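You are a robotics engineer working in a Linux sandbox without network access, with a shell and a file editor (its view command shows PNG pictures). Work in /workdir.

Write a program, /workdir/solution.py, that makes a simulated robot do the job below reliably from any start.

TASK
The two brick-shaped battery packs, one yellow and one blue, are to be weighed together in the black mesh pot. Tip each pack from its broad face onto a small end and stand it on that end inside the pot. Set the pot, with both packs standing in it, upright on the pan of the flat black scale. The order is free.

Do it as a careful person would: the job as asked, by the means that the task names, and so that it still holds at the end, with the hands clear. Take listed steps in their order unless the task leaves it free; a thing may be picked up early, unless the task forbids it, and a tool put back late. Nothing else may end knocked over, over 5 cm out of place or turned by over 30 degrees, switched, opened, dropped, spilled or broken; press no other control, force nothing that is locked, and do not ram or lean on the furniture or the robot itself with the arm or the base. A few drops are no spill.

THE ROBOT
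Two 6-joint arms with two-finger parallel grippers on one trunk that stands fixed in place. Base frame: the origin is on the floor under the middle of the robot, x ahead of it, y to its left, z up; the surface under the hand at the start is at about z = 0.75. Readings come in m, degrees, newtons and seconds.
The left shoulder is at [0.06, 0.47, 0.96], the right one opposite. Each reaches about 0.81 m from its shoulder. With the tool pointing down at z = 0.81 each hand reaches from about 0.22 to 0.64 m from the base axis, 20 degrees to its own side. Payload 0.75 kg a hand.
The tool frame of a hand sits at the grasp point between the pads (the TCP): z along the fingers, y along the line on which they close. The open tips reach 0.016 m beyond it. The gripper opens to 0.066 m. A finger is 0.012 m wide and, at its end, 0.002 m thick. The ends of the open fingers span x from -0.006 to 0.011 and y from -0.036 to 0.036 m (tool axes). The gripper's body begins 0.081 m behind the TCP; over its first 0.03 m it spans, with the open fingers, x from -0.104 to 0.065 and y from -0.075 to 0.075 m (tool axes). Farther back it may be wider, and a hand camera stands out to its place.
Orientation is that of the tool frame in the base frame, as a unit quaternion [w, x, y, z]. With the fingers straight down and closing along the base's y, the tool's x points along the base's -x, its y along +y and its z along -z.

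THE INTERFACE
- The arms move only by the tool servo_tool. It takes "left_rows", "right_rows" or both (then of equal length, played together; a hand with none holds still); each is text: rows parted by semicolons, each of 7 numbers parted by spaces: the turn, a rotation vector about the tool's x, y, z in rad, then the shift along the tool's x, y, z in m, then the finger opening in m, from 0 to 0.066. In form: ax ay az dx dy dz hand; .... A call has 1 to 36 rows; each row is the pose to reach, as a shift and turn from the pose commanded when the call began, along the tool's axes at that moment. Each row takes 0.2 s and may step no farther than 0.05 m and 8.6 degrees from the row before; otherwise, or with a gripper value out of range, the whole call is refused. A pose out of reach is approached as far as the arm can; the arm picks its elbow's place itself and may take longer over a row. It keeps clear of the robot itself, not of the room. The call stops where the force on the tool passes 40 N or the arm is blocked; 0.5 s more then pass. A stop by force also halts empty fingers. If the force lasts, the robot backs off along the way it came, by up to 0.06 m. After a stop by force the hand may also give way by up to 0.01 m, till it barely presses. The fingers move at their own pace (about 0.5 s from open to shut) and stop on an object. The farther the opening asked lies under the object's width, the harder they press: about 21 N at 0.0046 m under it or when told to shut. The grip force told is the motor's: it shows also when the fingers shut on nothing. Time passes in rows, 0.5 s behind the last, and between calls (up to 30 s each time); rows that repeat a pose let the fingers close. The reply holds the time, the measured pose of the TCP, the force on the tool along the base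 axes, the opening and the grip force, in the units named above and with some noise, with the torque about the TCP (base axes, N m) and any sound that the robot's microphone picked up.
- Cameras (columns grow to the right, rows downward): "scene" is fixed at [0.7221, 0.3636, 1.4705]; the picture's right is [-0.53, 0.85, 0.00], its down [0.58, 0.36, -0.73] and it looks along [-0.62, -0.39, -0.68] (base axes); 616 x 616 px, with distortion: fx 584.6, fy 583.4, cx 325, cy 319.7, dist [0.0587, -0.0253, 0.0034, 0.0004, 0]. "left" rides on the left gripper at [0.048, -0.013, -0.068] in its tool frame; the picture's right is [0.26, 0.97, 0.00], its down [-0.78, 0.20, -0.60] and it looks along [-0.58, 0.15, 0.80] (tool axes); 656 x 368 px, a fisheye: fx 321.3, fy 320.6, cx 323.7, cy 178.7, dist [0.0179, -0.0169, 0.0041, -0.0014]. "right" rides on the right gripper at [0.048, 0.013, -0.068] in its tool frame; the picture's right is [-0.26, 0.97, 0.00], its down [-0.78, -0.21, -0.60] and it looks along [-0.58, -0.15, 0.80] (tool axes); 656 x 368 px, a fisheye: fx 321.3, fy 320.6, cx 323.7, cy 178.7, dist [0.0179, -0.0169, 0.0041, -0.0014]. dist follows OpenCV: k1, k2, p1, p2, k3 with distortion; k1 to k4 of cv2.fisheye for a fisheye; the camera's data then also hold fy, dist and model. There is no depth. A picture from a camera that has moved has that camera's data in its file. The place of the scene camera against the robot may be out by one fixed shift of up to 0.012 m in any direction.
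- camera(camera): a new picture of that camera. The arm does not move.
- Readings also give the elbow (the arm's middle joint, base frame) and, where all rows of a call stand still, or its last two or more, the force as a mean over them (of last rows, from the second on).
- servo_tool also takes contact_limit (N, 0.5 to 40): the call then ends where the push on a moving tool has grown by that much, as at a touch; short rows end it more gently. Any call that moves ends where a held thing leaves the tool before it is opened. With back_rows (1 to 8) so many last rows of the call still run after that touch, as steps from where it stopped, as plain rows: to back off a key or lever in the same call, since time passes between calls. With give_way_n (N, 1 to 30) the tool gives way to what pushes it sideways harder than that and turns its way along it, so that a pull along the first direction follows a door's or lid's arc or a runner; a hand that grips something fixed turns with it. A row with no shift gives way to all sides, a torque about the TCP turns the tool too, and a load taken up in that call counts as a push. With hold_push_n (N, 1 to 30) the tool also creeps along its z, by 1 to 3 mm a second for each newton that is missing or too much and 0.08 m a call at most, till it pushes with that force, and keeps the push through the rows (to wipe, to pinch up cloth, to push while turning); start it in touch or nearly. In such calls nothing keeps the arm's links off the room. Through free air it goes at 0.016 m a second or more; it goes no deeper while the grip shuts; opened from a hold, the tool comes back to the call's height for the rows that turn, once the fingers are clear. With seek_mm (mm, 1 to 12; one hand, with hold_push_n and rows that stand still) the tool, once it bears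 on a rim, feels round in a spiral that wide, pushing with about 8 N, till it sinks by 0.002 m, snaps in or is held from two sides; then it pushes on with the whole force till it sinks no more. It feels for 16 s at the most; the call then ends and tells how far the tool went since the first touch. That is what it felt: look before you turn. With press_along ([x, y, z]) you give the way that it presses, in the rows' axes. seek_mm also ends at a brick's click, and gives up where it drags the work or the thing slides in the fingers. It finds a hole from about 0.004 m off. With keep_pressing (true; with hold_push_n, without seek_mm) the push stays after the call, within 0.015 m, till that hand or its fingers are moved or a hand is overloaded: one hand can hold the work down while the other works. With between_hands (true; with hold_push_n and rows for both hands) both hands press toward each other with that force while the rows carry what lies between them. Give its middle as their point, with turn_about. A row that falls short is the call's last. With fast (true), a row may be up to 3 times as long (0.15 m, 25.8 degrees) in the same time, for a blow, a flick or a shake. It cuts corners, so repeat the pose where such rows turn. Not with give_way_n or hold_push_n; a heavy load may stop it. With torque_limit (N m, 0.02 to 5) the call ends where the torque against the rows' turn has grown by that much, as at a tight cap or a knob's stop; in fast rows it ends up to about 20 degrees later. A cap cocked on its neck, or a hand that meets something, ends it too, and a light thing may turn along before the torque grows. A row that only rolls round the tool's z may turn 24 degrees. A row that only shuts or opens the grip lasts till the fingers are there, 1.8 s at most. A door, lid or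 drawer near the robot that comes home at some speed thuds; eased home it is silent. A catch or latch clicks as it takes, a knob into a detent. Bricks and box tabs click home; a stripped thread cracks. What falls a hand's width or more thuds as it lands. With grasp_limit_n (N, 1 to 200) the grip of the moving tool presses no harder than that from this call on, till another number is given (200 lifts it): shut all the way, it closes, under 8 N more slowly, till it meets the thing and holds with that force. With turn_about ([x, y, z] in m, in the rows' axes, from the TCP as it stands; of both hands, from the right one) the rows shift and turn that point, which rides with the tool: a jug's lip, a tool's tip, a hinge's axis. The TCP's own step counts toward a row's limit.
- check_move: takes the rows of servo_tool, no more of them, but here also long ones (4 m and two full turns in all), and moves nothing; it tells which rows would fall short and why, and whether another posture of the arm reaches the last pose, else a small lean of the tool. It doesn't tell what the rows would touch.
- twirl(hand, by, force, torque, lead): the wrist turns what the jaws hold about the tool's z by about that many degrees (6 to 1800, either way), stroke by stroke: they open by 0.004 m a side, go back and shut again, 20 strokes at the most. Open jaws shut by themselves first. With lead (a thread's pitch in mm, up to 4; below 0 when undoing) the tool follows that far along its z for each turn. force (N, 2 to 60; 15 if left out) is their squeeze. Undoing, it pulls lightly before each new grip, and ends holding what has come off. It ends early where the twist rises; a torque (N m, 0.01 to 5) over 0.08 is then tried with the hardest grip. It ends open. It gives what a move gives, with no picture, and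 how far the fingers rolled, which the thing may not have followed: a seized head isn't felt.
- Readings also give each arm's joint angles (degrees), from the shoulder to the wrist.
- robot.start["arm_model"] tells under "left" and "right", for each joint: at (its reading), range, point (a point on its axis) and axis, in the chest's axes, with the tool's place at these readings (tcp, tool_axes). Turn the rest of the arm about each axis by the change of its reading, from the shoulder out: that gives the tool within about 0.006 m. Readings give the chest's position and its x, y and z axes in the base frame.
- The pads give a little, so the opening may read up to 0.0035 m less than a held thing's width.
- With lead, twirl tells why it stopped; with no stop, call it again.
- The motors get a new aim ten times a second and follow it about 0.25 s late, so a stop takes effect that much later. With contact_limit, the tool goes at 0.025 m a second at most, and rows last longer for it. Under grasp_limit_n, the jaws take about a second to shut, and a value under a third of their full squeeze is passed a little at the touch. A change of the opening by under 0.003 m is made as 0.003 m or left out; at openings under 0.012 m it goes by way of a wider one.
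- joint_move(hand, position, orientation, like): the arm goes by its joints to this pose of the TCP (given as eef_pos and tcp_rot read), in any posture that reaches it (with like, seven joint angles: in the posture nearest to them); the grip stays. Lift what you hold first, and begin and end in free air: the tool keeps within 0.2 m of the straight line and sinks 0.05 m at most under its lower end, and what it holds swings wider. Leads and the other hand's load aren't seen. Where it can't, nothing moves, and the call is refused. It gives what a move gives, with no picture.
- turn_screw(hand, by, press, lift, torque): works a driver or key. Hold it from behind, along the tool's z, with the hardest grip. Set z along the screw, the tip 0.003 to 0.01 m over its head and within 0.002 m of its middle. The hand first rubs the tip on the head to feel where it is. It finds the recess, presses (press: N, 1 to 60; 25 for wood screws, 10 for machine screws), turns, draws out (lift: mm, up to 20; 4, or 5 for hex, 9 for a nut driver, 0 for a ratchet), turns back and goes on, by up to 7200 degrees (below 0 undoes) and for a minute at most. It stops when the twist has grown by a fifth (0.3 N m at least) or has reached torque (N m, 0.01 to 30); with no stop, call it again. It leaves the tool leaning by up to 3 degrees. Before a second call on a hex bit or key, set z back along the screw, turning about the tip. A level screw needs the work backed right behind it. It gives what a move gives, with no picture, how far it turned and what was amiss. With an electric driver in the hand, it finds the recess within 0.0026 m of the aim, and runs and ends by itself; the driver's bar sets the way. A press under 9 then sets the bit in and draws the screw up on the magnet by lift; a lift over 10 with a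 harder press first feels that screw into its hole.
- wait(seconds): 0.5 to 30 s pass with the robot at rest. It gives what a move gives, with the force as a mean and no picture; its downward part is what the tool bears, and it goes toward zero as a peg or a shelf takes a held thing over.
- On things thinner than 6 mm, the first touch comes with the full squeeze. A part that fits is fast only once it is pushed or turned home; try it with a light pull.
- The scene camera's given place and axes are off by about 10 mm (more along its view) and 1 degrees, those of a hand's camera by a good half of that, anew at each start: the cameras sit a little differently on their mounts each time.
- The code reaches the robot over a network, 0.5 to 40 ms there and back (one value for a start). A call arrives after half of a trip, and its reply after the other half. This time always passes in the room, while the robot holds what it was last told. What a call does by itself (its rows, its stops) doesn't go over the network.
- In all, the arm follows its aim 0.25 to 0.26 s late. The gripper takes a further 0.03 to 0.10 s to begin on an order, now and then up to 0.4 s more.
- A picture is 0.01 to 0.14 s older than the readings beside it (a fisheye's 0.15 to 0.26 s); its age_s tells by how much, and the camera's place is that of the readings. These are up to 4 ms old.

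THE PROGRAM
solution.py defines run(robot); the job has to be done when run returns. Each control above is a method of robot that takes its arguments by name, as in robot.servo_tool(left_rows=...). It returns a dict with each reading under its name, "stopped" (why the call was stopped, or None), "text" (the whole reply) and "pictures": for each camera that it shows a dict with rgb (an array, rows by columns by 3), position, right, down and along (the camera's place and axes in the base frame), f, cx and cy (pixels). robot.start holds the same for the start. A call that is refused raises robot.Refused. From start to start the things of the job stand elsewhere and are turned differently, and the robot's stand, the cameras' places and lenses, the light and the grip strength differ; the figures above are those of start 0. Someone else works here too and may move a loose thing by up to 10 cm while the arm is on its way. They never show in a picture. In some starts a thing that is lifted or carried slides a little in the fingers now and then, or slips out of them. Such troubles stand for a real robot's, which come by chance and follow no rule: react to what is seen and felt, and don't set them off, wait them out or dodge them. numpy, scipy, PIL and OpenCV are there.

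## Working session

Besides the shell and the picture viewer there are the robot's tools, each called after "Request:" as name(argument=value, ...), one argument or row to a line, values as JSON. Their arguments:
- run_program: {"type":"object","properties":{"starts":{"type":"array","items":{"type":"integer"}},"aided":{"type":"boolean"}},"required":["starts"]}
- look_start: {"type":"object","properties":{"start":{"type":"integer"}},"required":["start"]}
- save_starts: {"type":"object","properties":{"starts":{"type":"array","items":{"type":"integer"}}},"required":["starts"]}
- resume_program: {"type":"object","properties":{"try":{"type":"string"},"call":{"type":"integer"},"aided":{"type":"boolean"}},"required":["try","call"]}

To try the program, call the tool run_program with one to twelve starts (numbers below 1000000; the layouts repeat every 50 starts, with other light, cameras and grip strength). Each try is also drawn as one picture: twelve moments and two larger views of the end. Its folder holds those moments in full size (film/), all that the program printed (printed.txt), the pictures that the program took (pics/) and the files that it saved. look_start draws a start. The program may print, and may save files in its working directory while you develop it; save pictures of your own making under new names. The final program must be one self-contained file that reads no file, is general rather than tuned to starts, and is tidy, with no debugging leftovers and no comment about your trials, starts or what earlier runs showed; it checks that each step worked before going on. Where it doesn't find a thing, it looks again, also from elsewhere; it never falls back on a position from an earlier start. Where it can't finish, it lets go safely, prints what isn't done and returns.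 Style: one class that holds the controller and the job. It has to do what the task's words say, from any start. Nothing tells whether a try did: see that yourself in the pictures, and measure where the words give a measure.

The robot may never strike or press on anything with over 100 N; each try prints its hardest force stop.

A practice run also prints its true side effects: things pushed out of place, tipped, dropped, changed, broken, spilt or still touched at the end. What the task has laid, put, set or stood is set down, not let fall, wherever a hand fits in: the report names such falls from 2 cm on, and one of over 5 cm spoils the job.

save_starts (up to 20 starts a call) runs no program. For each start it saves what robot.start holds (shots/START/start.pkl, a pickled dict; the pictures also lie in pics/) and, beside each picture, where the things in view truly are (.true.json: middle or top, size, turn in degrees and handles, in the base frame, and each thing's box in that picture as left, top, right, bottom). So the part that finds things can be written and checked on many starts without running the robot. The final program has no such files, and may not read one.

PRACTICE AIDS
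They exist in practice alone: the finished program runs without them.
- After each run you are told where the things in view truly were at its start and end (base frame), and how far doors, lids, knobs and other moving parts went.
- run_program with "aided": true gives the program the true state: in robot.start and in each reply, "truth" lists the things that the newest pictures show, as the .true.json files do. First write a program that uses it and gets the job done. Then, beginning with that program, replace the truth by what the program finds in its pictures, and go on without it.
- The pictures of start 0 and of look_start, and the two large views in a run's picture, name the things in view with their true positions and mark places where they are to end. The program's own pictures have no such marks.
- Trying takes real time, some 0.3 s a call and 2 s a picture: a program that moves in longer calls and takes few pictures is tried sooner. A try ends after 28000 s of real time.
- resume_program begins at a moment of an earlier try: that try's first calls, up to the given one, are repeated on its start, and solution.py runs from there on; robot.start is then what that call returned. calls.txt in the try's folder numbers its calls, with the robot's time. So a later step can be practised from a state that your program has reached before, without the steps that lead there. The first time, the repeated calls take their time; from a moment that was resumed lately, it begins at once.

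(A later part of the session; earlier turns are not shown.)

```bash
cd /workdir && cat src/geo.py src/cam.py
```

```text
import functools
import itertools
from copy import copy
from types import SimpleNamespace

import cv2
import numpy as np
from scipy.ndimage import maximum_filter1d, uniform_filter1d
from scipy.optimize import least_squares
from scipy.spatial.transform import Rotation

HANDS = ("left", "right")
PACKS = ("blue", "yellow")
THINGS = ("scale", "pot", *PACKS)
JOINTS = [0, 1, 3, 4, 5, 6]
DEG = np.pi / 180
UP = np.array([0.0, 0.0, 1.0])
OPEN = 0.066
TABLE = 0.75
SCALE = np.array([0.22, 0.17, 0.018])
POT_RADIUS, POT_HEIGHT, POT_FLOOR = 0.04, 0.098, 0.004
POT_RINGS = [(0.038, 0.0965), (0.0407, 0.0965), (0.038, 0.004), (0.0407, 0.0045)]
PACK = np.array([0.07, 0.026, 0.02])
# Half the size of a pack's coloured sleeve, and of its black body within the rounded edges.
SLEEVE, CAPS = np.array([0.0273, 0.0129, 0.0094]), np.array([0.0345, 0.0123, 0.0092])
SLEEVE_STROKES = 40
BOX = np.array([[1, 1, 0], [-1, 1, 0], [-1, -1, 0], [1, -1, 0], [1, 1, 0]])
FACES = np.array([[0, 1, 0], [0, 0, 1], [0, -1, 0], [0, 0, -1], [1, 0, 0], [-1, 0, 0]])
BROAD_FACES = (1, 3)
# How a pack is turned when its length, its width or its thickness is upright.
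RESTS = [np.eye(4)[order] for order in ([1, 2, 0, 3], [2, 0, 1, 3], [0, 1, 2, 3])]
TIP = 0.016
PADS = np.array([0.004, 0.0, TIP])
CAMERA = np.array([0.048, 0.0, -0.068])
# A finger's cross section: distance from the tip, least and greatest x, inner and outer face.
FINGER = np.array([[0, -1, 9, 0, 1], [50, -19, 18, 4.5, 25], [64, -26, 28, 6, 27], [92, -26, 28, 7, 27]]) / 1000
# Points on the gripper's body: the finger rails, and the housings on either side of them.
GRIPPER = np.concatenate([list(itertools.product(*spans)) for spans in (
    ((-0.028, 0.028), np.linspace(-0.076, 0.076, 7), (-0.081, -0.115)),
    ((0.045, 0.066), np.linspace(-0.04, 0.04, 4), (-0.078, -0.115)),
    ((-0.055, -0.08, -0.11), (-0.025, 0, 0.025), (-0.094, -0.12)))])
# Poses from which the left hand looks over the middle and over its own side of the work top
# (x, y, z, heading, pitch); the right one mirrors them.
INNER = [(0.30, 0.20, 1.00, 0, -20), (0.44, 0.22, 0.97, -150, -15), (0.36, 0.06, 0.92, -150, -14),
         (0.42, 0.20, 0.95, -90, 10), (0.34, 0.08, 0.93, -100, 50), (0.40, 0.05, 0.93, -60, 25),
         (0.32, 0.17, 0.94, -40, -15), (0.33, 0.05, 0.97, -20, 10), (0.28, 0.00, 0.93, 0, 0),
         (0.24, 0.00, 0.99, 0, 15), (0.35, 0.02, 0.92, 30, -10), (0.42, 0.12, 0.93, 0, 40),
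         (0.44, 0.18, 0.97, 100, -15), (0.34, 0.17, 0.95, 30, 0)]
OUTER = [(0.28, 0.36, 1.00, 0, -20), (0.30, 0.40, 0.93, -50, 0), (0.45, 0.38, 0.97, -110, -10),
         (0.44, 0.40, 0.92, -140, -25), (0.48, 0.42, 0.93, -30, 35), (0.48, 0.42, 1.05, -20, 10),
         (0.45, 0.38, 0.93, 0, -20), (0.30, 0.38, 0.92, 0, -28), (0.40, 0.40, 0.92, 50, -25),
         (0.38, 0.38, 0.95, 100, -5), (0.38, 0.40, 0.95, 10, 30), (0.40, 0.42, 1.08, 0, -10),
         (0.28, 0.44, 0.95, -30, -20), (0.28, 0.44, 0.99, 0, -10)]
CELL, MAP_SHAPE = 0.004, (400, 200)
FAIR_FIT, GOOD_FIT, SURE_FIT = 0.45, 0.55, 0.62


def turn(vector):
    """Rotation matrix of a rotation vector."""
    return cv2.Rodrigues(np.asarray(vector, float))[0]


def turn_vector(matrix):
    return Rotation.from_matrix(matrix).as_rotvec()


def frame(position=(0, 0, 0), rotation=np.eye(3)):
    pose = np.eye(4)
    pose[:3, :3], pose[:3, 3] = rotation, position
    return pose


def inverse(pose):
    return frame(-pose[:3, :3].T @ pose[:3, 3], pose[:3, :3].T)


def carry(pose, points):
    """Points given in a frame, expressed in that frame's parent."""
    return np.asarray(points, float) @ pose[:3, :3].T + pose[:3, 3]


def wrap(angle):
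    return (angle + np.pi) % (2 * np.pi) - np.pi


def tool_pose(position, heading, pitch=0.0, roll=0.0):
    """The hand camera looks toward the heading; a positive pitch swings the fingertips that way."""
    rotation = Rotation.from_euler("ZYX", [heading, -pitch, roll]).as_matrix()
    return frame(position, rotation @ np.diag([-1.0, 1.0, -1.0]))


def heading_of(direction):
    return np.arctan2(direction[1], direction[0])


def level(heading):
    return np.array([np.cos(heading), np.sin(heading), 0.0])


def apart(a, b):
    """The level distance between two poses."""
    return np.linalg.norm(a[:2, 3] - b[:2, 3])


def raised(pose, height):
    return frame(UP * height) @ pose


# ---------------------------------------------------------------- the arm's geometry

def forward(arm, angles):
    """TCP pose, Jacobian and joint places for the given joint angles."""
    rotation, shift = np.eye(3), np.zeros(3)
    places, axes = np.empty((6, 3)), np.empty((6, 3))
    for i in range(6):
        places[i], axes[i] = rotation @ arm.points[i] + shift, rotation @ arm.axes[i]
        rotation = rotation @ turn(arm.axes[i] * (angles[i] - arm.home[i]))
        shift = places[i] - rotation @ arm.points[i]
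    pose, places = frame(shift + arm.shift, rotation) @ arm.tool, places + arm.shift
    return pose, np.vstack([np.cross(axes, pose[:3, 3] - places).T, axes.T]), places


def pose_error(goal, pose):
    return np.r_[goal[:3, 3] - pose[:3, 3], turn_vector(goal[:3, :3] @ pose[:3, :3].T)]


def swing(axis, a, b):
    """The angle about an axis that takes one direction to another."""
    return np.arctan2(np.linalg.det([axis, a, b]), a @ b - (a @ axis) * (b @ axis))


def reach(arm, goal):
    """Joint angles that put the TCP at a pose, with the elbow up and the wrist well bent; None if there are none."""
    axes, (_, shoulder, elbow, _, wrist, _) = arm.axes, arm.points
    target = carry(goal @ inverse(arm.tool), wrist) - shoulder - arm.shift
    upper, fore = elbow - shoulder, wrist - elbow
    cosine = (target @ target - upper @ upper - fore @ fore) / 2 / np.sqrt((upper @ upper) * (fore @ fore))
    if not -0.85 < cosine < 0.9:
        return None
    change = np.zeros(6)
    change[0] = swing(axes[0], upper + fore, target)
    change[2] = np.arccos(cosine) - swing(axes[2], upper, fore)
    waist, bend = turn(axes[0] * change[0]), turn(axes[2] * change[2])
    change[1] = swing(axes[1], upper + bend @ fore, target @ waist)
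    rest = (waist @ turn(axes[1] * change[1]) @ bend).T @ goal[:3, :3] @ arm.tool[:3, :3].T
    change[4] = np.arccos(np.clip(axes[3] @ rest @ axes[5], -1, 1)) - swing(axes[4], axes[3], axes[5])
    nod = turn(axes[4] * change[4])
    change[3] = swing(axes[3], nod @ axes[5], rest @ axes[5])
    change[5] = swing(axes[5], axes[4], (turn(axes[3] * change[3]) @ nod).T @ rest @ axes[4])
    angles = wrap(arm.home + change)
    read = angles - arm.offsets
    inside = (read > arm.limits[:, 0] + 3 * DEG).all() and (read < arm.limits[:, 1] - 3 * DEG).all()
    return angles if inside and angles[4] > 16 * DEG else None


def strain(angles):
    """How awkward a posture is: stretched, folded, or with the wrist near straight or near its stops."""
    if angles is None:
        return np.inf
    _, _, elbow, forearm, wrist, roll = np.abs(angles) / DEG
    excess = np.array([(65 - elbow) / 25, (elbow - 125) / 15, (forearm - 120) / 30,
                       (45 - wrist) / 15, (wrist - 105) / 10, (roll - 140) / 15])
    return (np.maximum(excess, 0) ** 2).sum()


def straight(arm, start, goal):
    """Joint angles along the straight line from a posture to a pose, or None."""
    pose = forward(arm, start)[0]
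    error = pose_error(goal, pose)
    shares = np.linspace(0, 1, 2 + int(np.linalg.norm(error[:3]) / 0.01))[1:]
    path = [start] + [reach(arm, frame(pose[:3, 3] + error[:3] * share, turn(error[3:] * share) @ pose[:3, :3]))
                      for share in shares]
    if any(angles is None for angles in path) or np.abs(np.diff(path, axis=0)).max() > 40 * DEG:
        return None


def moved_to(arm, angles, position):
    """Joint angles that have the TCP at a position while the wrist's joints stay as they are."""
    angles = angles.copy()
    for _ in range(3):
        pose, jacobian, _ = forward(arm, angles)
        angles[:3] += np.linalg.solve(jacobian[:3, :3], position - pose[:3, 3]).clip(-0.3, 0.3)
    return angles


def sweep(arm, start, end):
    """Joint angles that take the TCP straight from one posture to another while the wrist turns evenly."""
    a, b = forward(arm, start)[0][:3, 3], forward(arm, end)[0][:3, 3]
    shares = np.linspace(0, 1, 2 + int(max(np.linalg.norm(b - a) / 0.012, np.abs(end - start).max() / 0.08)))
    return np.array([moved_to(arm, start + (end - start) * share, a + (b - a) * share) for share in shares])


def friction(angles):
    """How far each joint trails its aim, going down and going up; the shoulder also sags when it is stretched."""
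    band = np.outer([-1, 1], [0.08, 0.55, 0.3, 0.18, 0.2, 0.1]) * DEG
    band[0, 1] -= 0.4 * DEG + 0.024 * angles[1]
    return band


def paced(arm, path, step, rows=2):
    """Cut a path into rows that start and end gently and are no longer than the step."""
    poses = [forward(arm, angles)[0] for angles in path]
    moves = np.array([pose_error(b, a) for a, b in zip(poses, poses[1:])])
    effort = np.max([np.linalg.norm(moves[:, :3], axis=1) / step, np.linalg.norm(moves[:, 3:], axis=1) / (6 * DEG),
                     np.abs(np.diff(path, axis=0)).max(1) / (8 * DEG)], axis=0)
    effort = np.r_[0, np.cumsum(effort + 1e-9)]
    ramp = np.arange(1.0, max(rows, int(effort[-1]) + 3) + 1)
    speed = np.minimum(np.minimum(ramp, ramp[::-1]), 3)
    return np.transpose([np.interp(np.cumsum(speed) / speed.sum() * effort[-1], effort, joint) for joint in path.T])


def camera_pose(picture):
    axes = np.transpose([picture["right"], picture["down"], picture["along"]])
    return frame(picture["position"], Rotation.from_matrix(axes).as_matrix())


def read_arm(start, hand):
    model = start["arm_model"][hand]
    chest = frame(start["chest position"], Rotation.from_matrix(np.transpose(start["chest axes"])).as_matrix())
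    axes = np.array(model["axis"])[JOINTS] @ chest[:3, :3].T
    tool = frame(model["tcp"], Rotation.from_matrix(np.transpose(model["tool_axes"])).as_matrix())
    home = np.radians(model["at"])[JOINTS]
    seat = inverse(chest @ tool) @ camera_pose(start["pictures"][hand])
    return SimpleNamespace(
        home=home, limits=np.radians(model["range"])[JOINTS], tool=chest @ tool,
        points=carry(chest, np.array(model["point"])[JOINTS]), axes=axes / np.linalg.norm(axes, axis=1)[:, None],
        aim=home.copy(), angles=home.copy(), scaled=np.zeros(15), offsets=np.zeros(6), shift=np.zeros(3),
        seat=seat, mount=seat, opening=OPEN, width=OPEN, load=None)


# ---------------------------------------------------------------- cameras

def make_view(hand, arm, picture):
    view = SimpleNamespace(
        hand=hand, rgb=picture["rgb"], angles=arm.angles.copy(), opening=arm.width,
        layers=colour_layers(picture["rgb"]), slopes={},
        focal=np.float32([picture["f"], picture["fy"]]), centre=np.float32([picture["cx"], picture["cy"]]),
        bend=np.float32([*picture["dist"][3::-1], 1.0]),
        slack=inverse(forward(arm, arm.angles)[0]) @ frame(arm.shift) @ camera_pose(picture) @ inverse(arm.seat))
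    place_view(view, arm)
    view.clear = clear_mask(view)
    return view


def colour_layers(rgb):
    """Brightness, and how yellow and how blue each pixel is against the picture's overall cast."""
    rgb = rgb.astype(np.float32)
    cast = np.median(rgb[::8, ::8].reshape(-1, 3), axis=0) + 5
    red, green, blue = cv2.split(cv2.GaussianBlur(rgb, (0, 0), 0.6) * (cast.mean() / cast))
    level = np.maximum(np.maximum(red, green), blue) + 40
    tints = {"yellow": np.minimum(np.minimum(red, green) - blue, 2 * (green - blue) - 1.1 * (red - blue)),
             "blue": np.minimum(blue - red, 3 * (blue - green))}
    layers = {colour: np.clip(tint / level - 0.04, 0, 0.4) for colour, tint in tints.items()}
    return {name: np.float16(layer) for name, layer in dict(layers, shade=np.log(rgb.mean(2) / 100 + 0.2)).items()}


def place_view(view, arm):
    """Work out where the tool and the camera truly were, by the arm's calibration."""
    view.tool = forward(arm, view.angles + arm.offsets)[0] @ view.slack
    view.pose = view.tool @ arm.mount


def to_pixels(view, local):
    across = np.hypot(local[..., 0], local[..., 1]) + 1e-12
    angle = np.arctan2(across, local[..., 2])
    radius = angle * np.polyval(view.bend, np.minimum(angle, 1.5) ** 2)
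    return local[..., :2] * (radius / across)[..., None] * view.focal + view.centre


def project(view, points):
    return to_pixels(view, (points - view.pose[:3, 3]) @ view.pose[:3, :3])


def camera_rays(view, pixels):
    flat = (np.asarray(pixels, float) - view.centre) / view.focal
    radius = np.linalg.norm(flat, axis=-1, keepdims=True) + 1e-12
    angle = radius
    for _ in range(6):
        angle = radius / np.polyval(view.bend, angle ** 2)
    return np.concatenate([flat * np.sin(angle) / radius, np.cos(angle)], axis=-1)


def drop_to(view, pixels, height):
    """Where the pixels' rays meet the level plane at that height."""
    rays = camera_rays(view, pixels) @ view.pose[:3, :3].T
    return view.pose[:3, 3] + rays * ((height - view.pose[2, 3]) / np.minimum(rays[..., 2], -0.02))[..., None]


def match_views(views):
    """Pairs of rays (view, view, ray, ray) that look at the same spot of the work top."""
    sift = cv2.SIFT_create(900, contrastThreshold=0.012)
    found = []
    for view in views:
        keys, codes = sift.detectAndCompute(cv2.cvtColor(view.rgb, cv2.COLOR_RGB2GRAY), None)
        pixels = np.array([key.pt for key in keys]) - 0.25
        spots = drop_to(view, pixels, TABLE + 0.015)
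        near = np.linalg.norm(spots - view.pose[:3, 3], axis=1) < 0.7
        found.append((pixels[near], spots[near], np.sqrt(codes / codes.sum(1, keepdims=True))[near]))
    pairs = []
    for i, j in itertools.combinations(range(len(views)), 2):
        (pixels_i, spots_i, codes_i), (pixels_j, spots_j, codes_j) = found[i], found[j]
        if min(len(pixels_i), len(pixels_j)) < 10:
            continue
        unlike = 1 - codes_i @ codes_j.T
        best, two = unlike.argmin(1), np.partition(unlike, 1, axis=1)[:, :2]
        good = (two[:, 0] < 0.55 * two[:, 1]) & (unlike.argmin(0)[best] == np.arange(len(best)))
        good &= np.linalg.norm(spots_i - spots_j[best], axis=1) < 0.09
        good &= np.linalg.norm(pixels_i - pixels_j[best], axis=1) > 5
        if good.sum() >= 6:
            for a, b in zip(camera_rays(views[i], pixels_i[good][:60]), camera_rays(views[j], pixels_j[best[good]][:60])):
                pairs.append((i, j, a, b))
    return [np.array(column) for column in zip(*pairs)]


def ray_gaps(views, pairs):
    """By how many pixels the two rays of each pair miss each other."""
    poses = np.array([view.pose for view in views])
    first, second = poses[pairs[0]], poses[pairs[1]]
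    a = np.einsum("nij,nj->ni", first[:, :3, :3], pairs[2])
    b = np.einsum("nij,nj->ni", second[:, :3, :3], pairs[3])
    base = second[:, :3, 3] - first[:, :3, 3]
    spread = np.sqrt((np.cross(base, a) ** 2 + np.cross(base, b) ** 2).sum(1))
    return (base * np.cross(a, b)).sum(1) / spread * views[0].focal[0]
```

```bash
cd /workdir && cat src/cal.py src/find.py
```

```text
# ---------------------------------------------------------------- fitting outlines to edges

def sample(image, pixels):
    flat = pixels.reshape(len(pixels), -1, 2).astype(np.float32)
    values = cv2.remap(image, flat, None, cv2.INTER_LINEAR, borderValue=0)
    return np.float32(values).reshape(pixels.shape[:-1] + image.shape[2:])


def strokes(corners, count=1):
    """A chain of straight lines, each cut into short strokes of three points."""
    corners = np.asarray(corners, float)
    along = np.linspace(0.1, 0.9, 3 * count).reshape(count, 3, 1)
    return np.concatenate([a + (b - a) * along for a, b in zip(corners, corners[1:])])


def ring(radius, height, count=24):
    angles = np.linspace(0, 2 * np.pi, 3 * count, endpoint=False).reshape(count, 3)
    return np.stack([radius * np.cos(angles), radius * np.sin(angles), np.full_like(angles, height)], -1)


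def level_poses(places):
    """Poses from rows of x, y, z and the turn about the vertical."""
    poses = np.tile(np.eye(4), (len(places), 1, 1))
    poses[:, :3, 3] = places[:, :3]
    if places.shape[1] > 3:
        poses[:, :3, :3] = Rotation.from_rotvec(places[:, 3:4] * UP).as_matrix()
    return poses


def edge_steps(view, layer, poses, outline, blur):
    """For each pose and stroke: how much the layer steps up across it, whether it is in sight and how long it looks."""
    local = inverse(view.pose) @ poses
    points = outline.reshape(-1, 3) @ local[:, :3, :3].transpose(0, 2, 1) + local[:, None, :3, 3]
    pixels = to_pixels(view, points.astype(np.float32)).reshape(len(poses), -1, 3, 2)
    width = blur * view.focal[0] / np.linalg.norm(local[0, :3, 3] + outline.mean((0, 1)) @ local[0, :3, :3].T)
    width = 0.8 * 2.0 ** np.clip(np.round(np.log2(width / 0.8)), 0, 4)
    if (layer, width) not in view.slopes:
        smooth = cv2.GaussianBlur(np.float32(view.layers[layer]), (0, 0), width) * (0.31 * np.hypot(width, 1))
        view.slopes[layer, width] = cv2.merge([cv2.Sobel(smooth, -1, 1, 0), cv2.Sobel(smooth, -1, 0, 1)])
    slope = sample(view.slopes[layer, width], pixels).mean(2)
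    along = pixels[:, :, 2] - pixels[:, :, 0]
    length = np.hypot(*along.T).T + 1e-6
    step = (slope[..., 0] * along[..., 1] - slope[..., 1] * along[..., 0]) / length
    return step, sample(view.clear, pixels).min(2), length


def edge_score(views, poses, outline, blur):
    """The share of an outline that lies on edges, whichever side of them is the brighter."""
    total = weight = 0
    for view in views:
        step, seen, _ = edge_steps(view, "shade", poses, outline, blur)
        total = total + (seen * (np.abs(step) / (np.abs(step) + 0.1) - 0.3)).mean(1)
        weight = weight + seen.mean(1)
    return total / max(np.median(weight), 0.6) + 0.3


def climb(score, guess, spread, count=160):
    """Seek the parameters with the best score, in ever narrower clouds of trials and ever sharper pictures."""
    random = np.random.default_rng(0)
    trials = guess + np.array(spread) * random.uniform(-1, 1, (4 * count, len(guess)))
    coarse = max(spread[:3]) / 5
    for stage in range(9):
        blur = max(coarse * 0.6 ** stage, 0.0003)
        best = trials[np.argsort(-score(trials, blur))[:count // 10]]
        best = best[(np.abs(best - best[0]) <= spread).all(1)]
        scatter = (best - best.mean(0)) / np.sqrt(len(best))
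        trials = best[:4].mean(0) + random.normal(size=(count, len(best))) @ scatter * 1.1
        trials += random.normal(size=trials.shape) * spread * 0.1 * 0.6 ** stage
    found = best[:8].mean(0)
    return found, score(found[None], blur)[0]


# ---------------------------------------------------------------- calibration

def finger_sections(opening):
    """The corners of both fingers, level by level from the tips, in the tool frame."""
    levels = [np.interp(np.linspace(0, 0.092, 24), FINGER[:, 0], column) for column in FINGER.T]
    return np.array([[[(x, side * (opening / 2 + y), TIP - back) for x in (low, high) for y in (inner, outer)]
                      for back, low, high, inner, outer in zip(*levels)] for side in (-1, 1)])


def clear_mask(view):
    """1 where the picture shows the room, 0 where the fingers or the lens's edge hide it."""
    mask = np.zeros(view.rgb.shape[:2], np.uint8)
    cv2.circle(mask, np.int32(view.centre).tolist(), 335, 1, -1)
    for finger in project(view, carry(view.tool, finger_sections(view.opening))):
        for level in range(len(finger) - 1):
            cv2.fillConvexPoly(mask, cv2.convexHull(np.int32(finger[level:level + 2].reshape(-1, 2))), 0)
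    return cv2.erode(mask, np.ones((9, 9), np.uint8), borderValue=0)


def find_fingertips(views):
    """The pixels of one hand's fingertip corners, from pictures in which only the room changes."""
    view = copy(views[0])
    shade = np.sort([other.layers["shade"] for other in views], axis=0)[int(0.7 * len(views))]
    view.layers, view.slopes = {"shade": shade}, {}
    fingers = finger_sections(view.opening)
    outline = np.concatenate([strokes([finger[4, 0], finger[0, 0], finger[0, 2], finger[4, 3]][::side], 3)
                              for finger, side in zip(fingers, (1, -1))])

    def score(shifts, blur):
        return np.abs(edge_steps(view, "shade", view.tool @ level_poses(shifts), outline, blur)[0].mean(1))

    shift, _ = climb(score, np.zeros(3), [0.02] * 3, 400)
    return project(view, carry(view.tool, fingers[:, 0] + shift))


def calibrate(arms, views, pairs, fingertips, landmarks, scales):
    """Fit each arm's joint offsets, camera mount and place, so that all pictures tell the same."""
    spread = np.r_[np.radians([1, 1, 1, 3, 1.5, 4]), [0.008] * 3, [0.5 * DEG] * 3, [0.002] * 3]
    first = {hand: next(view for view in views if view.hand == hand) for hand in HANDS}

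    def apply(scaled):
        for hand, values in zip(HANDS, scaled.reshape(2, -1)):
            arm = arms[hand]
            arm.scaled, values = values.copy(), values * spread
            arm.offsets, arm.shift = values[:6], values[12:]
            arm.mount = arm.seat @ frame(values[6:9], turn(values[9:12]))
        for view in views:
            place_view(view, arms[view.hand])

    def misses(scaled, weight):
        apply(scaled)
        tips = [project(first[hand], carry(first[hand].tool, finger_sections(first[hand].opening)[:, 0])) - pixels
                for hand, pixels in fingertips.items()]
        spots = [np.array([drop_to(view, pixel, height) for view, pixel in sightings])
                 for sightings, height in landmarks if sightings]
        scatter = [(spot - spot.mean(0)).ravel() / 0.0004 for spot in spots]
        return np.concatenate([ray_gaps(views, pairs) * weight, np.ravel(tips), *scatter, scaled])

    scaled = np.concatenate([arms[hand].scaled for hand in HANDS])
    for scale in scales:
        apply(scaled)
        weight = 0.5 / scale / (1 + (0.5 * ray_gaps(views, pairs) / scale) ** 2)
        scaled = least_squares(misses, scaled, args=(weight,), max_nfev=3).x
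    apply(scaled)
    return (np.abs(ray_gaps(views, pairs)) < 1.5).sum()


# ---------------------------------------------------------------- finding the things

def floor_plan(height, cell):
    """A grid of points over the part of the work top within the arms' reach."""
    x, y = np.meshgrid(np.arange(0.13, 0.68, cell), np.arange(-0.62, 0.62, cell))
    return np.stack([x, y, np.full_like(x, height)], -1).astype(np.float32)


def level_edges(views, plan, faint=0.04):
    """The edges that the pictures agree on at one height, as vectors of twice their direction."""
    total, weight = 0, 0.5
    for view in views:
        local = (plan - np.float32(view.pose[:3, 3])) @ np.float32(view.pose[:3, :3])
        pixels = to_pixels(view, local)
        steep = (view.pose[2, 3] - plan[0, 0, 2]) / np.linalg.norm(local, axis=-1)
        seen = cv2.erode(sample(view.clear, pixels), np.ones((5, 5))) * np.clip(3 * steep - 1, 0, 1)
        shade = cv2.GaussianBlur(sample(np.float32(view.layers["shade"]), pixels), (0, 0), 0.8)
        slope = (cv2.Sobel(shade, -1, 1, 0) + 1j * cv2.Sobel(shade, -1, 0, 1)) ** 2
        total, weight = total + seen * slope / (np.abs(slope) + faint), weight + seen
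    return (total / weight).astype(np.complex64)


def outline_votes(edges, outline, cell):
    """How well an outline fits the edges, for each cell that its middle may lie in."""
    half = int(np.abs(outline[..., :2]).max() / cell) + 2
    kernel = np.zeros((2 * half + 1, 2 * half + 1), np.complex64)
    along = (outline[:, 2, :2] - outline[:, 0, :2]) @ [1, 1j]
    columns, rows = np.int32(np.round(outline[..., :2] / cell) + half).T
    np.add.at(kernel, (rows, columns), -(along / np.abs(along)) ** 2 / rows.size)
    return sum(cv2.filter2D(part(edges).copy(), -1, part(kernel).copy(), borderType=cv2.BORDER_CONSTANT)
               for part in (np.real, np.imag))


def best_views(views, spot, radius, count):
    """The pictures that show a spot best: near, from above and uncovered."""
    def merit(view):
        away = view.pose[:3, 3] - spot
        seen = sample(view.clear, project(view, spot + ring(radius, 0.0, 4))).mean()
        return seen * max(away[2], 0) ** 0.5 / np.linalg.norm(away) ** 1.5
    return [view for view in sorted(views, key=merit, reverse=True)[:count] if merit(view) > 0]


def scale_outline():
    """The top's border, the tare button and the display."""
    return np.concatenate([strokes(BOX * [0.108, 0.084, 0], 5), ring(0.009, 0.0, 4) + [-0.086, -0.055, 0],
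                           strokes(BOX * [0.0127, 0.031, 0] + [-0.0855, 0, 0], 4)])


def pot_outline():
    """The inner and outer border of the rim's ring and of the foot's."""
    return np.concatenate([ring(radius, height) for radius, height in POT_RINGS])


def score_of(name, views, poses, blur):
    if name in PACKS:
        return pack_score(views, name, poses, blur)
    return edge_score(views, poses, pot_outline() if name == "pot" else scale_outline(), blur)


def refit(name, views, pose, spread):
    """Shift a thing (along x, y, z) and turn it (about the vertical) till it fits the pictures."""
    rest = frame(rotation=pose[:3, :3])

    def score(places, blur):
        astray = np.maximum(np.abs(places[:, 2] - pose[2, 3]) - spread[2], 0)
        return score_of(name, views, level_poses(places) @ rest, blur) - 30 * astray

    place, fit = climb(score, np.r_[pose[:3, 3], 0.0][:len(spread)], spread)
    for view in views:
        view.slopes.clear()
    return SimpleNamespace(pose=level_poses(place[None])[0] @ rest, fit=fit, views=views)


def landmark(name, pose, views):
    """The pixels at which each hand's near pictures show a thing on the work top, and the height it is known to have."""
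    height, sightings = TABLE + {"scale": SCALE[2], "pot": 0.0}.get(name, PACK[2] / 2), []
    for hand in HANDS:
        near = best_views([view for view in views if view.hand == hand
                           and np.linalg.norm(view.pose[:3, 3] - pose[:3, 3]) < 0.33], pose[:3, 3], 0.03, 5)
        seen = near and refit(name, near, pose, [0.006, 0.006, 0.006, 0.05])
        if seen and seen.fit > GOOD_FIT and abs(seen.pose[2, 3] - height) < 0.009:
            sightings += [(view, project(view, seen.pose[:3, 3])) for view in near]
    return sightings, height


def refit_held(name, view, held):
    """How a held thing lies in the fingers, where it may have slid or turned."""
    spread = np.array([0.005, 0.002, 0.005, 0.05, 0.06, 0.01] if name == "pot" else [0.005, 0.001, 0.005, 0.02, 0.06, 0.02])

    def poses(slides):
        moves = np.tile(np.eye(4), (len(slides), 1, 1))
        moves[:, :3, :3], moves[:, :3, 3] = Rotation.from_rotvec(slides[:, 3:]).as_matrix(), slides[:, :3]
        return frame(PADS) @ moves @ frame(-PADS) @ held

    def score(slides, blur):
        oddness = np.log1p((slides / spread) ** 2).sum(1)
        return score_of(name, [view], view.tool @ poses(slides), blur) - 0.014 * oddness

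    shifts = [np.zeros(3)] + [way * length for way in (UP, -view.tool[2, :3]) for length in (0.006, 0.015)]
    found = []
    for swings in ([0.0], [-0.2, 0.2], [-0.4, 0.4]):
        found += [climb(score, np.r_[shift, 0, angle, 0], spread, 240)
                  for angle in swings for shift in shifts[::2 if angle else 1]]
        slide, fit = max(found, key=lambda entry: entry[1])
        if fit > GOOD_FIT:
            break
    print('   slide', name, slide[:3] * 1000, slide[3:] / DEG, round(fit, 2), score(np.zeros((1, 6)), .0003))  # dev
    return poses(slide[None])[0], fit


def find_scale(views):
    """The middle of the scale's top, with x pointing away from the display."""
    plan = floor_plan(TABLE + SCALE[2], 0.003)
    edges, trials = level_edges(views, plan), []
    for heading in np.arange(0, 360, 3) * DEG:
        votes = outline_votes(edges, scale_outline() @ turn(UP * heading).T, 0.003)
        trials.append((votes.max(), heading, votes.argmax()))
    _, heading, cell = max(trials)
    guess = frame(plan.reshape(-1, 3)[cell], turn(UP * heading))
    near = best_views(views, guess[:3, 3], 0.07, 6)
    return [refit("scale", near, guess, [0.008, 0.008, 0.008, 0.05])] if near else []


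def find_pot(views, floors):
    """The middle of the upright pot's foot, for each height that it may stand at."""
    found = []
    for floor in floors:
        votes = [outline_votes(level_edges(views, floor_plan(floor + part[0, 0, 2], 0.002)), part, 0.002)
                 for part in np.split(pot_outline(), 2)]
        votes = np.prod([np.maximum(cv2.dilate(part, np.ones((3, 3))), 0) for part in votes], axis=0)
        guess = frame(floor_plan(floor, 0.002).reshape(-1, 3)[cv2.blur(votes, (3, 3)).argmax()])
        near = best_views(views, guess[:3, 3] + UP * POT_HEIGHT, POT_RADIUS, 4)
        if near:
            found.append(refit("pot", near, guess, [0.005, 0.005, 0.005]))
    return found


@functools.cache
def pack_outline():
    """Strokes round a pack's faces and contacts, each with its own face and the face beyond it; the sleeve's first.

    Faces 0 to 3 are the long ones, 4 and 5 the small ends.
    """
    sleeve, caps = [], []
    for face, (way, small) in itertools.product(range(4), ((1, 4), (-1, 5))):
        corners = np.roll([(1, -1), (1, 1), (-1, 1), (-1, -1)], -face, axis=0)[:2][::way]
        side = (face - way) % 4
        end, first, second = way * SLEEVE[0], *corners * SLEEVE[1:]
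        tip, start, stop = way * CAPS[0], *corners * CAPS[1:]
        sleeve += [([(end, *first), (-end, *first)], 3, face, side), ([(end, *second), (end, *first)], 2, face, face)]
        caps += [([(sign * end, *start), (sign * tip, *start)], 1, face, side) for sign in (-1, 1)]
        caps += [([(tip, *start), (tip, *stop)], 3, *faces) for faces in ((face, small), (small, face))]
        if face in BROAD_FACES:
            caps.append((BOX * [0.0031, 0.0062, 0] + [way * 0.028, 0, 0] + FACES[face] * PACK / 2, 1, face, face))
    parts = [(stroke, *faces) for corners, count, *faces in sleeve + caps for stroke in strokes(corners, count)]
    return [np.array(column) for column in zip(*parts)]


def pack_score(views, colour, poses, blur):
    """The share of a pack's visible edges at which the brightness changes or the sleeve's colour ends.

    The sleeve leaves one of the two broad faces black, with two contacts on it; the better of both readings counts.
    """
    outline, own, beyond = pack_outline()
    black, sleeve = np.reshape(BROAD_FACES, (2, 1, 1)), np.arange(len(outline)) < SLEEVE_STROKES
    present = (own != beyond) | ((own == black) != sleeve)
    total = weight = 0
    for view in views:
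        eye = np.einsum("nji,nj->ni", poses[:, :3, :3], view.pose[:3, 3] - poses[:, :3, 3])
        distance = np.linalg.norm(eye, axis=1, keepdims=True)
        facing = np.clip(8 * (eye @ FACES.T - np.abs(FACES) @ PACK / 2) / distance, 0, 1)
        crease = facing[:, beyond] * (own != beyond)
        shade, seen, length = edge_steps(view, "shade", poses, outline, blur)
        shown = facing[:, own] * (1 - 0.75 * crease) * length * present
        tint = np.zeros_like(shade)
        tint[:, sleeve] = edge_steps(view, colour, poses, outline[sleeve], blur)[0]
        shade, tint = np.abs(shade) / (np.abs(shade) + 0.12), tint / (np.abs(tint) + 0.06)
        coloured = sleeve * (own != black) * (1 - crease * (beyond != black))
        match = 0.9 * shade + coloured * (0.6 * tint - 0.4 * shade)
        total = total + (shown * seen * (match - 0.3)).sum(2) / shown.sum(2)
        weight = weight + (shown * seen).sum(2) / shown.sum(2)
    return total.max(0) / max(np.median(weight), 0.6) + 0.3


def colour_spots(views, colour):
    """Middles of the largest patches of a colour over the work top, as (picture, pixel)."""
    spots = []
    for view in views:
        mask = np.uint8((view.layers[colour] > 0.1) & (view.clear > 0))
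        _, _, stats, middles = cv2.connectedComponentsWithStats(cv2.dilate(mask, np.ones((7, 7))))
        for area, pixel in zip(stats[1:, 4], middles[1:]):
            spot = drop_to(view, pixel, TABLE + 0.02)
            away = np.linalg.norm(spot - view.pose[:3, 3])
            size = area * (away / view.focal[0]) ** 2
            if 0.15 < spot[0] < 0.66 and abs(spot[1]) < 0.62 and 0.00025 < size < 0.006 and away < 0.45:
                spots.append((min(size, 0.0018) / away, view, pixel, spot))
    chosen = []
    for _, view, pixel, spot in sorted(spots, key=lambda entry: -entry[0]):
        if all(np.linalg.norm(spot - other) > 0.04 for _, _, other in chosen):
            chosen.append((view, pixel, spot))
    return [(view, pixel) for view, pixel, _ in chosen[:3]]


def find_pack(views, colour, floors):
    """The poses that a pack may have at each patch of its colour, resting on any of its faces."""
    found = []
    for view, pixel in colour_spots(views, colour):
        others = best_views(views, drop_to(view, pixel, TABLE + 0.02), 0.025, 3)
        near = [view] + [other for other in others if other is not view][:2]
        for floor, (axis, rest) in itertools.product(floors(view, pixel), enumerate(RESTS)):
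            guess = frame(drop_to(view, pixel, floor + PACK[axis] / 2)) @ rest
            found.append(refit(colour, near, guess, [0.014, 0.014, 0.004, np.pi / 2]))
    return found


def upright_axis(pose):
    return np.abs(pose[2, :3]).argmax()
```

```bash
cd /workdir && sed -n 1,370p src/job.py
```

```text
# ---------------------------------------------------------------- grasps and room

def grip_pose(point, heading, pitch):
    """The tool pose that has the middle of the fingertips at a point."""
    return tool_pose(point, heading, pitch) @ frame(-PADS)


def sighting_pose(spot, distance, heading, pitch, slant):
    """The tool pose that has a spot at that distance from the camera, slanting that far from the fingers' line."""
    sight = np.array([-np.sin(slant), 0, np.cos(slant)]) * distance + CAMERA
    return tool_pose(spot, heading, pitch) @ frame(-sight)


def survey_pose(hand, x, y, z, heading, pitch):
    side = 1 if hand == "left" else -1
    return tool_pose((x, side * y, z), side * heading * DEG, pitch * DEG)


def grasps(name, pose, tipping):
    """Ways to hold a thing: the pot by its rim, a standing pack by its top, a lying one across its length."""
    middle, axis = pose[:3, 3], upright_axis(pose)
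    if name == "pot":
        spot, distance, slant, opening, width = middle + UP * POT_HEIGHT, 0.16, 22, 0.03, 0.004
        holds = [(spot + level(heading + side * np.pi / 2) * 0.0388 - UP * 0.022, heading, pitch)
                 for heading in np.arange(0, 360, 30) * DEG for side in (-1, 1) for pitch in (0, 10, 20)]
    elif axis == 0:
        spot, distance, slant, opening, width = middle, 0.17, 42, 0.046, PACK[2]
        holds = [(middle + UP * (PACK[0] / 2 - 0.01), heading_of(side * pose[:3, 1]), -14) for side in (-1, 1)]
    else:
        spot, distance, slant, opening, width = middle, 0.145, 28, 0.052, PACK[3 - axis]
        holds = [(middle + side * pose[:3, 0] * 0.006 * tipping + UP * (0.0065 - PACK[axis] / 2),
                  heading_of(side * pose[:3, 0]), pitch)
                 for side in (-1, 1) for pitch in ((-30, -22) if tipping else (-15, 0, 15))]
    return [SimpleNamespace(pose=grip_pose(point, heading, pitch * DEG), heading=heading, pitch=pitch * DEG,
                            sighting=sighting_pose(spot, distance, heading, pitch * DEG, slant * DEG),
                            opening=opening, width=width, cost=(name == "pot") * (pitch / 20) ** 2) for point, heading, pitch in holds]


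def setting_pose(name, held, foot, heading, pitch):
    """The tool pose, near that heading and pitch, in which the held thing rests squarely on a spot."""
    pose = tool_pose((0, 0, 0), heading, pitch)
    thing = pose @ held
    axis = upright_axis(thing)
    lean = np.cross(thing[:3, axis] * np.sign(thing[2, axis]), UP)
    pose = frame(rotation=turn(lean / np.sinc(np.arcsin(np.linalg.norm(lean)) / np.pi))) @ pose
    return frame(foot + UP * (PACK[axis] / 2 if name in PACKS else 0) - (pose @ held)[:3, 3]) @ pose


def body_points(name):
    """Points on a thing's surface, in its own frame."""
    if name == "pot":
        return np.concatenate([ring(POT_RADIUS, height, 4) for height in (0.0, POT_HEIGHT)]).reshape(-1, 3)
    if name == "scale":
        return np.array(list(itertools.product((-0.5, 0, 0.5), (-0.5, 0, 0.5), (-1, 0)))) * SCALE
    return np.array(list(itertools.product((-0.5, 0, 0.5), (-0.5, 0.5), (-0.5, 0.5)))) * PACK


def finger_points(opening):
    return finger_sections(opening)[:, ::3].reshape(-1, 3)


def cells(points):
    """Rows and columns of the room's height map under the points."""
    columns, rows = np.int32((points[..., :2] - [0, -0.8]) / CELL).T
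    return rows.clip(0, MAP_SHAPE[0] - 1), columns.clip(0, MAP_SHAPE[1] - 1)


def patch_under(points, margin):
    """The cells of the height map that lie under the points' convex hull, widened by a margin."""
    patch = np.zeros(MAP_SHAPE, np.uint8)
    rows, columns = cells((points[:, None] + ring(margin, 0.0, 4).reshape(-1, 3)).reshape(-1, 3))
    cv2.fillConvexPoly(patch, cv2.convexHull(np.column_stack([columns, rows])), 1)
    return patch > 0


def clearance(arm, angles, heights, points):
    """By how much the arm, and by how much the given points of the tool frame, stay above the height map."""
    pose, _, places = forward(arm, angles)
    links = np.concatenate([np.linspace(places[4], end, 5) for end in (places[2], carry(pose, (0, 0, -0.14)))])
    body = np.r_[carry(pose, GRIPPER) - UP * 0.01, links - UP * 0.06]
    return [(part[:, 2] - heights[cells(part)]).min() for part in (body, carry(pose, points))]


def arched(arm, path, heights):
    """A path, raised where the hand or its load would come too near the height map; None if that is out of reach."""
    points, room = finger_points(max(arm.opening, arm.width)), (0.005, 0.018)
    if arm.load:
        points, room = np.r_[points, carry(arm.load.held, body_points(arm.load.name))], (0.005, 0.024)
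    for _ in range(3):
        lifts = [max(0, *np.subtract(room, clearance(arm, angles, heights, points))) for angles in path]
        lifts = uniform_filter1d(maximum_filter1d(np.float64(lifts), 5), 3)
        path = [moved_to(arm, angles, forward(arm, angles)[0][:3, 3] + UP * lift) for angles, lift in zip(path, lifts)]
    return None if any(reach(arm, forward(arm, angles)[0]) is None for angles in path[2:-2]) else path


class Setback(Exception):
    """A step didn't go as planned, so the robot has to look again and plan anew."""


class Job:
    """Sets the pot on the scale's pan and stands both battery packs in it."""

    def __init__(self, robot):
        self.robot = robot
        self.arms = {hand: read_arm(robot.start, hand) for hand in HANDS}
        self.things = {}
        self.unsure = set()
        self.failed = []
        self.clutter = np.zeros(MAP_SHAPE, np.float32)
        self.front = None
        self.hand = None

    # ------------------------------------------------------------ moving

    def read(self, reply):
        """Take over the joint readings, sharpened by the finer reading of the TCP."""
        for hand, arm in self.arms.items():
            angles = np.radians(reply[hand + "_joint angles"])[JOINTS]
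            pose, jacobian, _ = forward(arm, angles)
            miss, jacobian = reply[hand + "_eef_pos"] + arm.shift - pose[:3, 3], jacobian[:3]
            arm.angles = angles + jacobian.T @ np.linalg.solve(jacobian @ jacobian.T + 0.03 * np.eye(3), miss)
            arm.width = reply[hand + "_gripper_width"]

    def posture(self, hand):
        return self.arms[hand].angles + self.arms[hand].offsets

    def where(self, hand):
        return forward(self.arms[hand], self.posture(hand))[0]

    def command(self, aims):
        """Play rows of joint aims, given for one hand or both."""
        for first in range(0, max(map(len, aims.values())), 36):
            rows = {}
            for hand, path in aims.items():
                arm = self.arms[hand]
                origin = inverse(forward(arm, arm.aim)[0])
                moves = [origin @ forward(arm, angles)[0] for angles in path[first:first + 36]]
                rows[hand + "_rows"] = ";".join(
                    " ".join(f"{value:.6f}" for value in (*turn_vector(move[:3, :3]), *move[:3, 3], arm.opening))
                    for move in moves)
            try:
                reply = self.robot.servo_tool(**rows)
            except self.robot.Refused as refusal:
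                raise Setback(refusal)
            self.read(reply)
            cut = reply["stopped"] or ("the arm fell short" if "short by" in reply["text"] else None)
            for hand, path in aims.items():
                self.arms[hand].aim = self.arms[hand].angles.copy() if cut else path[first:first + 36][-1]
            if cut:
                print('   text', reply["text"][-200:].replace(chr(10), ' '))  # dev
                raise Setback(cut)

    def follow(self, paths, rest=False):
        """Follow rows of true joint angles; each joint is led by about as much as its friction holds it back."""
        aims = {}
        for hand, path in paths.items():
            arm = self.arms[hand]
            path = np.asarray(path) - arm.offsets
            lead = known = arm.aim - arm.angles
            aims[hand] = []
            for angles, step in zip(path, np.diff(path, axis=0, prepend=[arm.angles])):
                low, high = friction(angles)
                known = known * np.exp(-np.abs(angles - arm.angles).max())
                lead = np.clip(lead + 8 * step, np.minimum(known, low), np.maximum(known, high))
                aims[hand].append(angles + lead)
            aims[hand] += aims[hand][-1:] + [path[-1] + friction(path[-1]).mean(0)] * (5 if rest else 0)
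        self.command(aims)

    def line(self, hand, pose, step=0.012, rest=False):
        arm = self.arms[hand]
        path = straight(arm, self.posture(hand), pose)
        if path is None:
            raise Setback("a pose is out of reach")
        self.follow({hand: paced(arm, path, step)}, rest)

    def home_in(self, hand, pose, tolerance):
        """Go straight to a pose and trim away what is left over, without the shoulder, which sticks the most."""
        self.line(hand, pose, 0.007)
        weights = np.array([1, 1, 0.6, 0.03, 0.03, 0.03])
        errors = []  # dev
        for _ in range(4):
            here, jacobian, _ = forward(self.arms[hand], self.posture(hand))
            error = pose_error(pose, here) * weights
            errors.append(pose_error(pose, here)[:3] * 1000)  # dev
            if np.linalg.norm(error[:3]) < tolerance:
                break
            step = np.linalg.lstsq(jacobian * weights[:, None] * [1, 0, 1, 1, 1, 1], error, rcond=None)[0]
            self.follow({hand: [self.posture(hand) + step]})
        print('   home', *np.round(errors, 1), np.round(pose_error(pose, self.where(hand))[3:] / DEG, 1))  # dev

    def grip(self, hand, opening):
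        """Set the fingers' opening while the arm holds still."""
        arm = self.arms[hand]
        arm.opening = opening
        self.command({hand: [arm.angles + friction(arm.angles).mean(0)] * 4})

    def heights(self, without=None, margin=0.016, leeway=0.0):
        """A map of how high the room reaches, widened by a margin, and by a further leeway round loose things."""
        heights = TABLE + 0.03 * self.clutter
        for name, thing in self.things.items():
            if name != without and not (without == "pot" and self.is_in_pot(name)):
                points = carry(thing.pose, body_points(name))
                patch = patch_under(points, leeway * (name != "scale"))
                heights[patch] = np.maximum(heights[patch], points[:, 2].max())
        heights[:, :int(0.175 / CELL)] = np.maximum(heights[:, :int(0.175 / CELL)], TABLE + 0.09)
        heights[:, int(0.69 / CELL):] = TABLE + 0.25
        return cv2.dilate(heights, cv2.getStructuringElement(cv2.MORPH_ELLIPSE, (2 * round(margin / CELL) + 1,) * 2))

    def travel(self, hand, pose, rest=False):
        """Go to a pose, if possible high enough to clear the loose things even where they no longer are as seen."""
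        arm, end = self.arms[hand], reach(self.arms[hand], pose)
        if end is None:
            raise Setback("a pose is out of reach")
        for leeway in (0.1, 0.05, 0.0) if apart(pose, self.where(hand)) > 0.05 else (0.0,):
            path = arched(arm, sweep(arm, self.posture(hand), end), self.heights(arm.load and arm.load.name, leeway=leeway))
            if path is not None:
                print('   leeway', leeway) if leeway < 0.1 and apart(pose, self.where(hand)) > 0.05 else 0  # dev
                path = np.array([self.posture(hand), *path, end])
                return self.follow({hand: paced(arm, path, 0.02 if arm.load else 0.03)}, rest)
        raise Setback("there is no clear way for the " + hand + " hand")

    def use(self, hand):
        """Hand the middle of the work top over to one arm; the other waits at its own side."""
        if self.hand not in (None, hand):
            self.travel(self.hand, survey_pose(self.hand, *OUTER[-1]), rest=True)
        self.hand = hand

    # ------------------------------------------------------------ seeing

    def look(self, hand):
        view = make_view(hand, self.arms[hand], self.robot.camera(camera=hand)["pictures"][hand])
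        LOG.view(view)  # dev
        return view

    def tour(self):
        """Pictures of the whole work top, taken with both hands, which take turns in the middle."""
        self.use(None)
        views = []
        for stops in zip(INNER + OUTER, OUTER + INNER):
            paths = {hand: sweep(arm, self.posture(hand), reach(arm, survey_pose(hand, *stop)))
                     for (hand, arm), stop in zip(self.arms.items(), stops)}
            rows = max(len(paced(self.arms[hand], path, 0.03)) for hand, path in paths.items())
            self.hand = HANDS[stops[1] in INNER]
            self.follow({hand: paced(self.arms[hand], path, 0.03, rows) for hand, path in paths.items()}, rest=True)
            views += [self.look(hand) for hand in HANDS]
        return views

    def survey(self):
        """Look over the work top, calibrate the arms by those pictures and find the things."""
        views = self.tour()
        fingertips = {hand: find_fingertips([view for view in views if view.hand == hand]) for hand in HANDS}
        pairs = match_views(views)
        matches = calibrate(self.arms, views, pairs, fingertips, [], (20, 8, 3, 1.5, 1))
        for view in views:
            view.clear = clear_mask(view)
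        self.things = {}
        for name in THINGS:
            self.find(name, views)
        landmarks = [landmark(name, thing.pose, views) for name, thing in self.things.items()]
        calibrate(self.arms, views, pairs, fingertips, landmarks, (1, 0.7))
        print('calibrated', matches)  # dev
        for name, thing in self.things.items():
            self.things[name] = refit(name, thing.views, self.seated(name), [0.006, 0.006, 0.004, 0.05])
            LOG.thing(name, self.things[name])  # dev
        self.map_clutter(views)

    def map_clutter(self, views):
        """Find the work top's front edge, and mark where something other than the things of the job lies on it."""
        plan = floor_plan(TABLE + 0.005, CELL / 2)
        bare = [hiding(view, {name: thing.pose for name, thing in self.things.items()}) for view in views]
        busy = cv2.GaussianBlur(np.abs(level_edges(bare, plan, 0.4)), (0, 0), 1.5) > 0.2
        depths = plan[0, :, 0]
        self.front = depths[(busy.mean(0) > 0.6) & (depths < 0.4)].max(initial=0.22)
        self.clutter[:] = 1
        self.clutter[cells(plan.reshape(-1, 3))] = 0
        self.clutter[cells(plan[busy & (depths > self.front + 0.008)])] = 1
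        print('front', self.front)  # dev
        for name in self.things.keys() - {"scale"}:
            self.clutter[patch_under(carry(self.things[name].pose, body_points(name)), 0.024)] = 0

    def floors(self, view, pixel):
        """The heights that a pack seen at a pixel may rest at: the work top's or the scale's."""
        if "scale" not in self.things:
            return [TABLE]
        spot = carry(inverse(self.things["scale"].pose), drop_to(view, pixel, TABLE + SCALE[2] + 0.02))
        outside = (np.abs(spot) - SCALE / 2)[:2].max()
        return [TABLE] * int(outside > -0.03) + [TABLE + SCALE[2] + 0.002] * int(outside < 0.03)

    def seated(self, name):
        """A thing's pose, at the height at which it rests on the work top, the scale or the pot's floor."""
        pose = self.things[name].pose
        foot = carry(pose, body_points(name))[:, 2].min() - POT_FLOOR * self.is_in_pot(name)
        return raised(pose, min(TABLE - foot, TABLE + SCALE[2] - foot, key=abs))

    def note(self, name, thing):
        """Take over a thing's new pose; what stands in the pot goes with it, and is in doubt if that was far."""
        for pack in filter(self.is_in_pot, PACKS if name == "pot" else ()):
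            self.things[pack].pose = thing.pose @ inverse(self.things[name].pose) @ self.things[pack].pose
            if apart(thing.pose, self.things[name].pose) > 0.015:
                self.unsure.add(pack)
        self.things[name] = thing

    def accept(self, name, thing, least):
        """Take over what was seen of a thing if it fits the pictures well enough."""
        if thing is None or thing.fit < least:
            return False
        self.note(name, thing)
        self.unsure.discard(name)
        return True

    def find(self, name, views, least=GOOD_FIT):
        """Seek a thing anywhere in the pictures; far from where it last was, it has to fit better."""
        if name == "scale":
            found = find_scale(views)
        elif name == "pot":
            found = find_pot(views, (TABLE, TABLE + SCALE[2]))
        else:
            found = find_pack(views, name, self.floors)
        for thing in found if name in self.things else ():
            thing.fit -= 0.1 * (apart(thing.pose, self.things[name].pose) > 0.2)
        best = max(found, key=lambda thing: thing.fit, default=None)
        best and LOG.thing(name, best, 'find %s' % np.sort([thing.fit for thing in found])[::-1][1:3])  # dev
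        return self.accept(name, best, least)

    def fit_in_place(self, name, view):
        """How a picture shows a thing near the pose that it last had."""
        spread = {"scale": [0.008, 0.008, 0.003, 0.05], "pot": [0.01, 0.01, 0.003]}.get(name, [0.008, 0.008, 0.004, 0.4])
        if name == "scale":
            view = hiding(view, {"pot": self.things["pot"].pose})
        seen = refit(name, [view], self.seated(name), spread)
        LOG.thing(name, seen, 'confirm')  # dev
        return seen

    def locate(self, name, views):
        """Sharpen a thing's pose by the last picture or, failing a sure fit there, seek it in all of them."""
        seen = self.fit_in_place(name, views[-1])
        doubtful = seen.fit < (FAIR_FIT if self.is_in_pot(name) else SURE_FIT)
        return (doubtful and self.find(name, views, max(seen.fit, GOOD_FIT))) or self.accept(name, seen, FAIR_FIT)

    def check_pot(self, view):
        """Notice if a picture shows the pot's place without the pot."""
        if self.fit_in_place("pot", view).fit < FAIR_FIT:
            self.unsure.add("pot")

    def viewpoint(self, hands, spot, distance, slant, taken=()):
        """A hand and an easy pose from which it sees a spot at that slant, from another side than those taken."""
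        heights, options = self.heights(), []
        for hand, heading, more in itertools.product(hands, np.arange(0, 360, 20) * DEG, (0, 12, 24)):
            pose = sighting_pose(spot, distance, heading, (slant + more - 26) * DEG, 26 * DEG)
            angles = reach(self.arms[hand], pose)
            if angles is not None and min(clearance(self.arms[hand], angles, heights, finger_points(OPEN))) > 0.015:
                alike = sum(max(view.tool[:2, 0] @ pose[:2, 0], 0) for view in taken)
                effort = 0.3 * np.abs(angles - self.posture(hand)).sum() + 3 * (hand != self.hand)
                options.append((strain(angles) + effort + 3 * alike + more / 10, hand, pose))
        if not options:
            raise Setback("there is no place to look from")
        return min(options, key=lambda option: option[0])[1:]

    def look_from(self, hand, pose):
        """Take a picture from a pose, and keep an eye on the pot by the way."""
        self.use(hand)
        self.travel(hand, pose, rest=True)
        view, outline = self.look(hand), carry(self.things["pot"].pose, pot_outline())
        if "pot" not in self.unsure and sample(view.clear, project(view, outline)).mean() > 0.6:
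            self.check_pot(view)
        return view

    def inspect(self, name):
```

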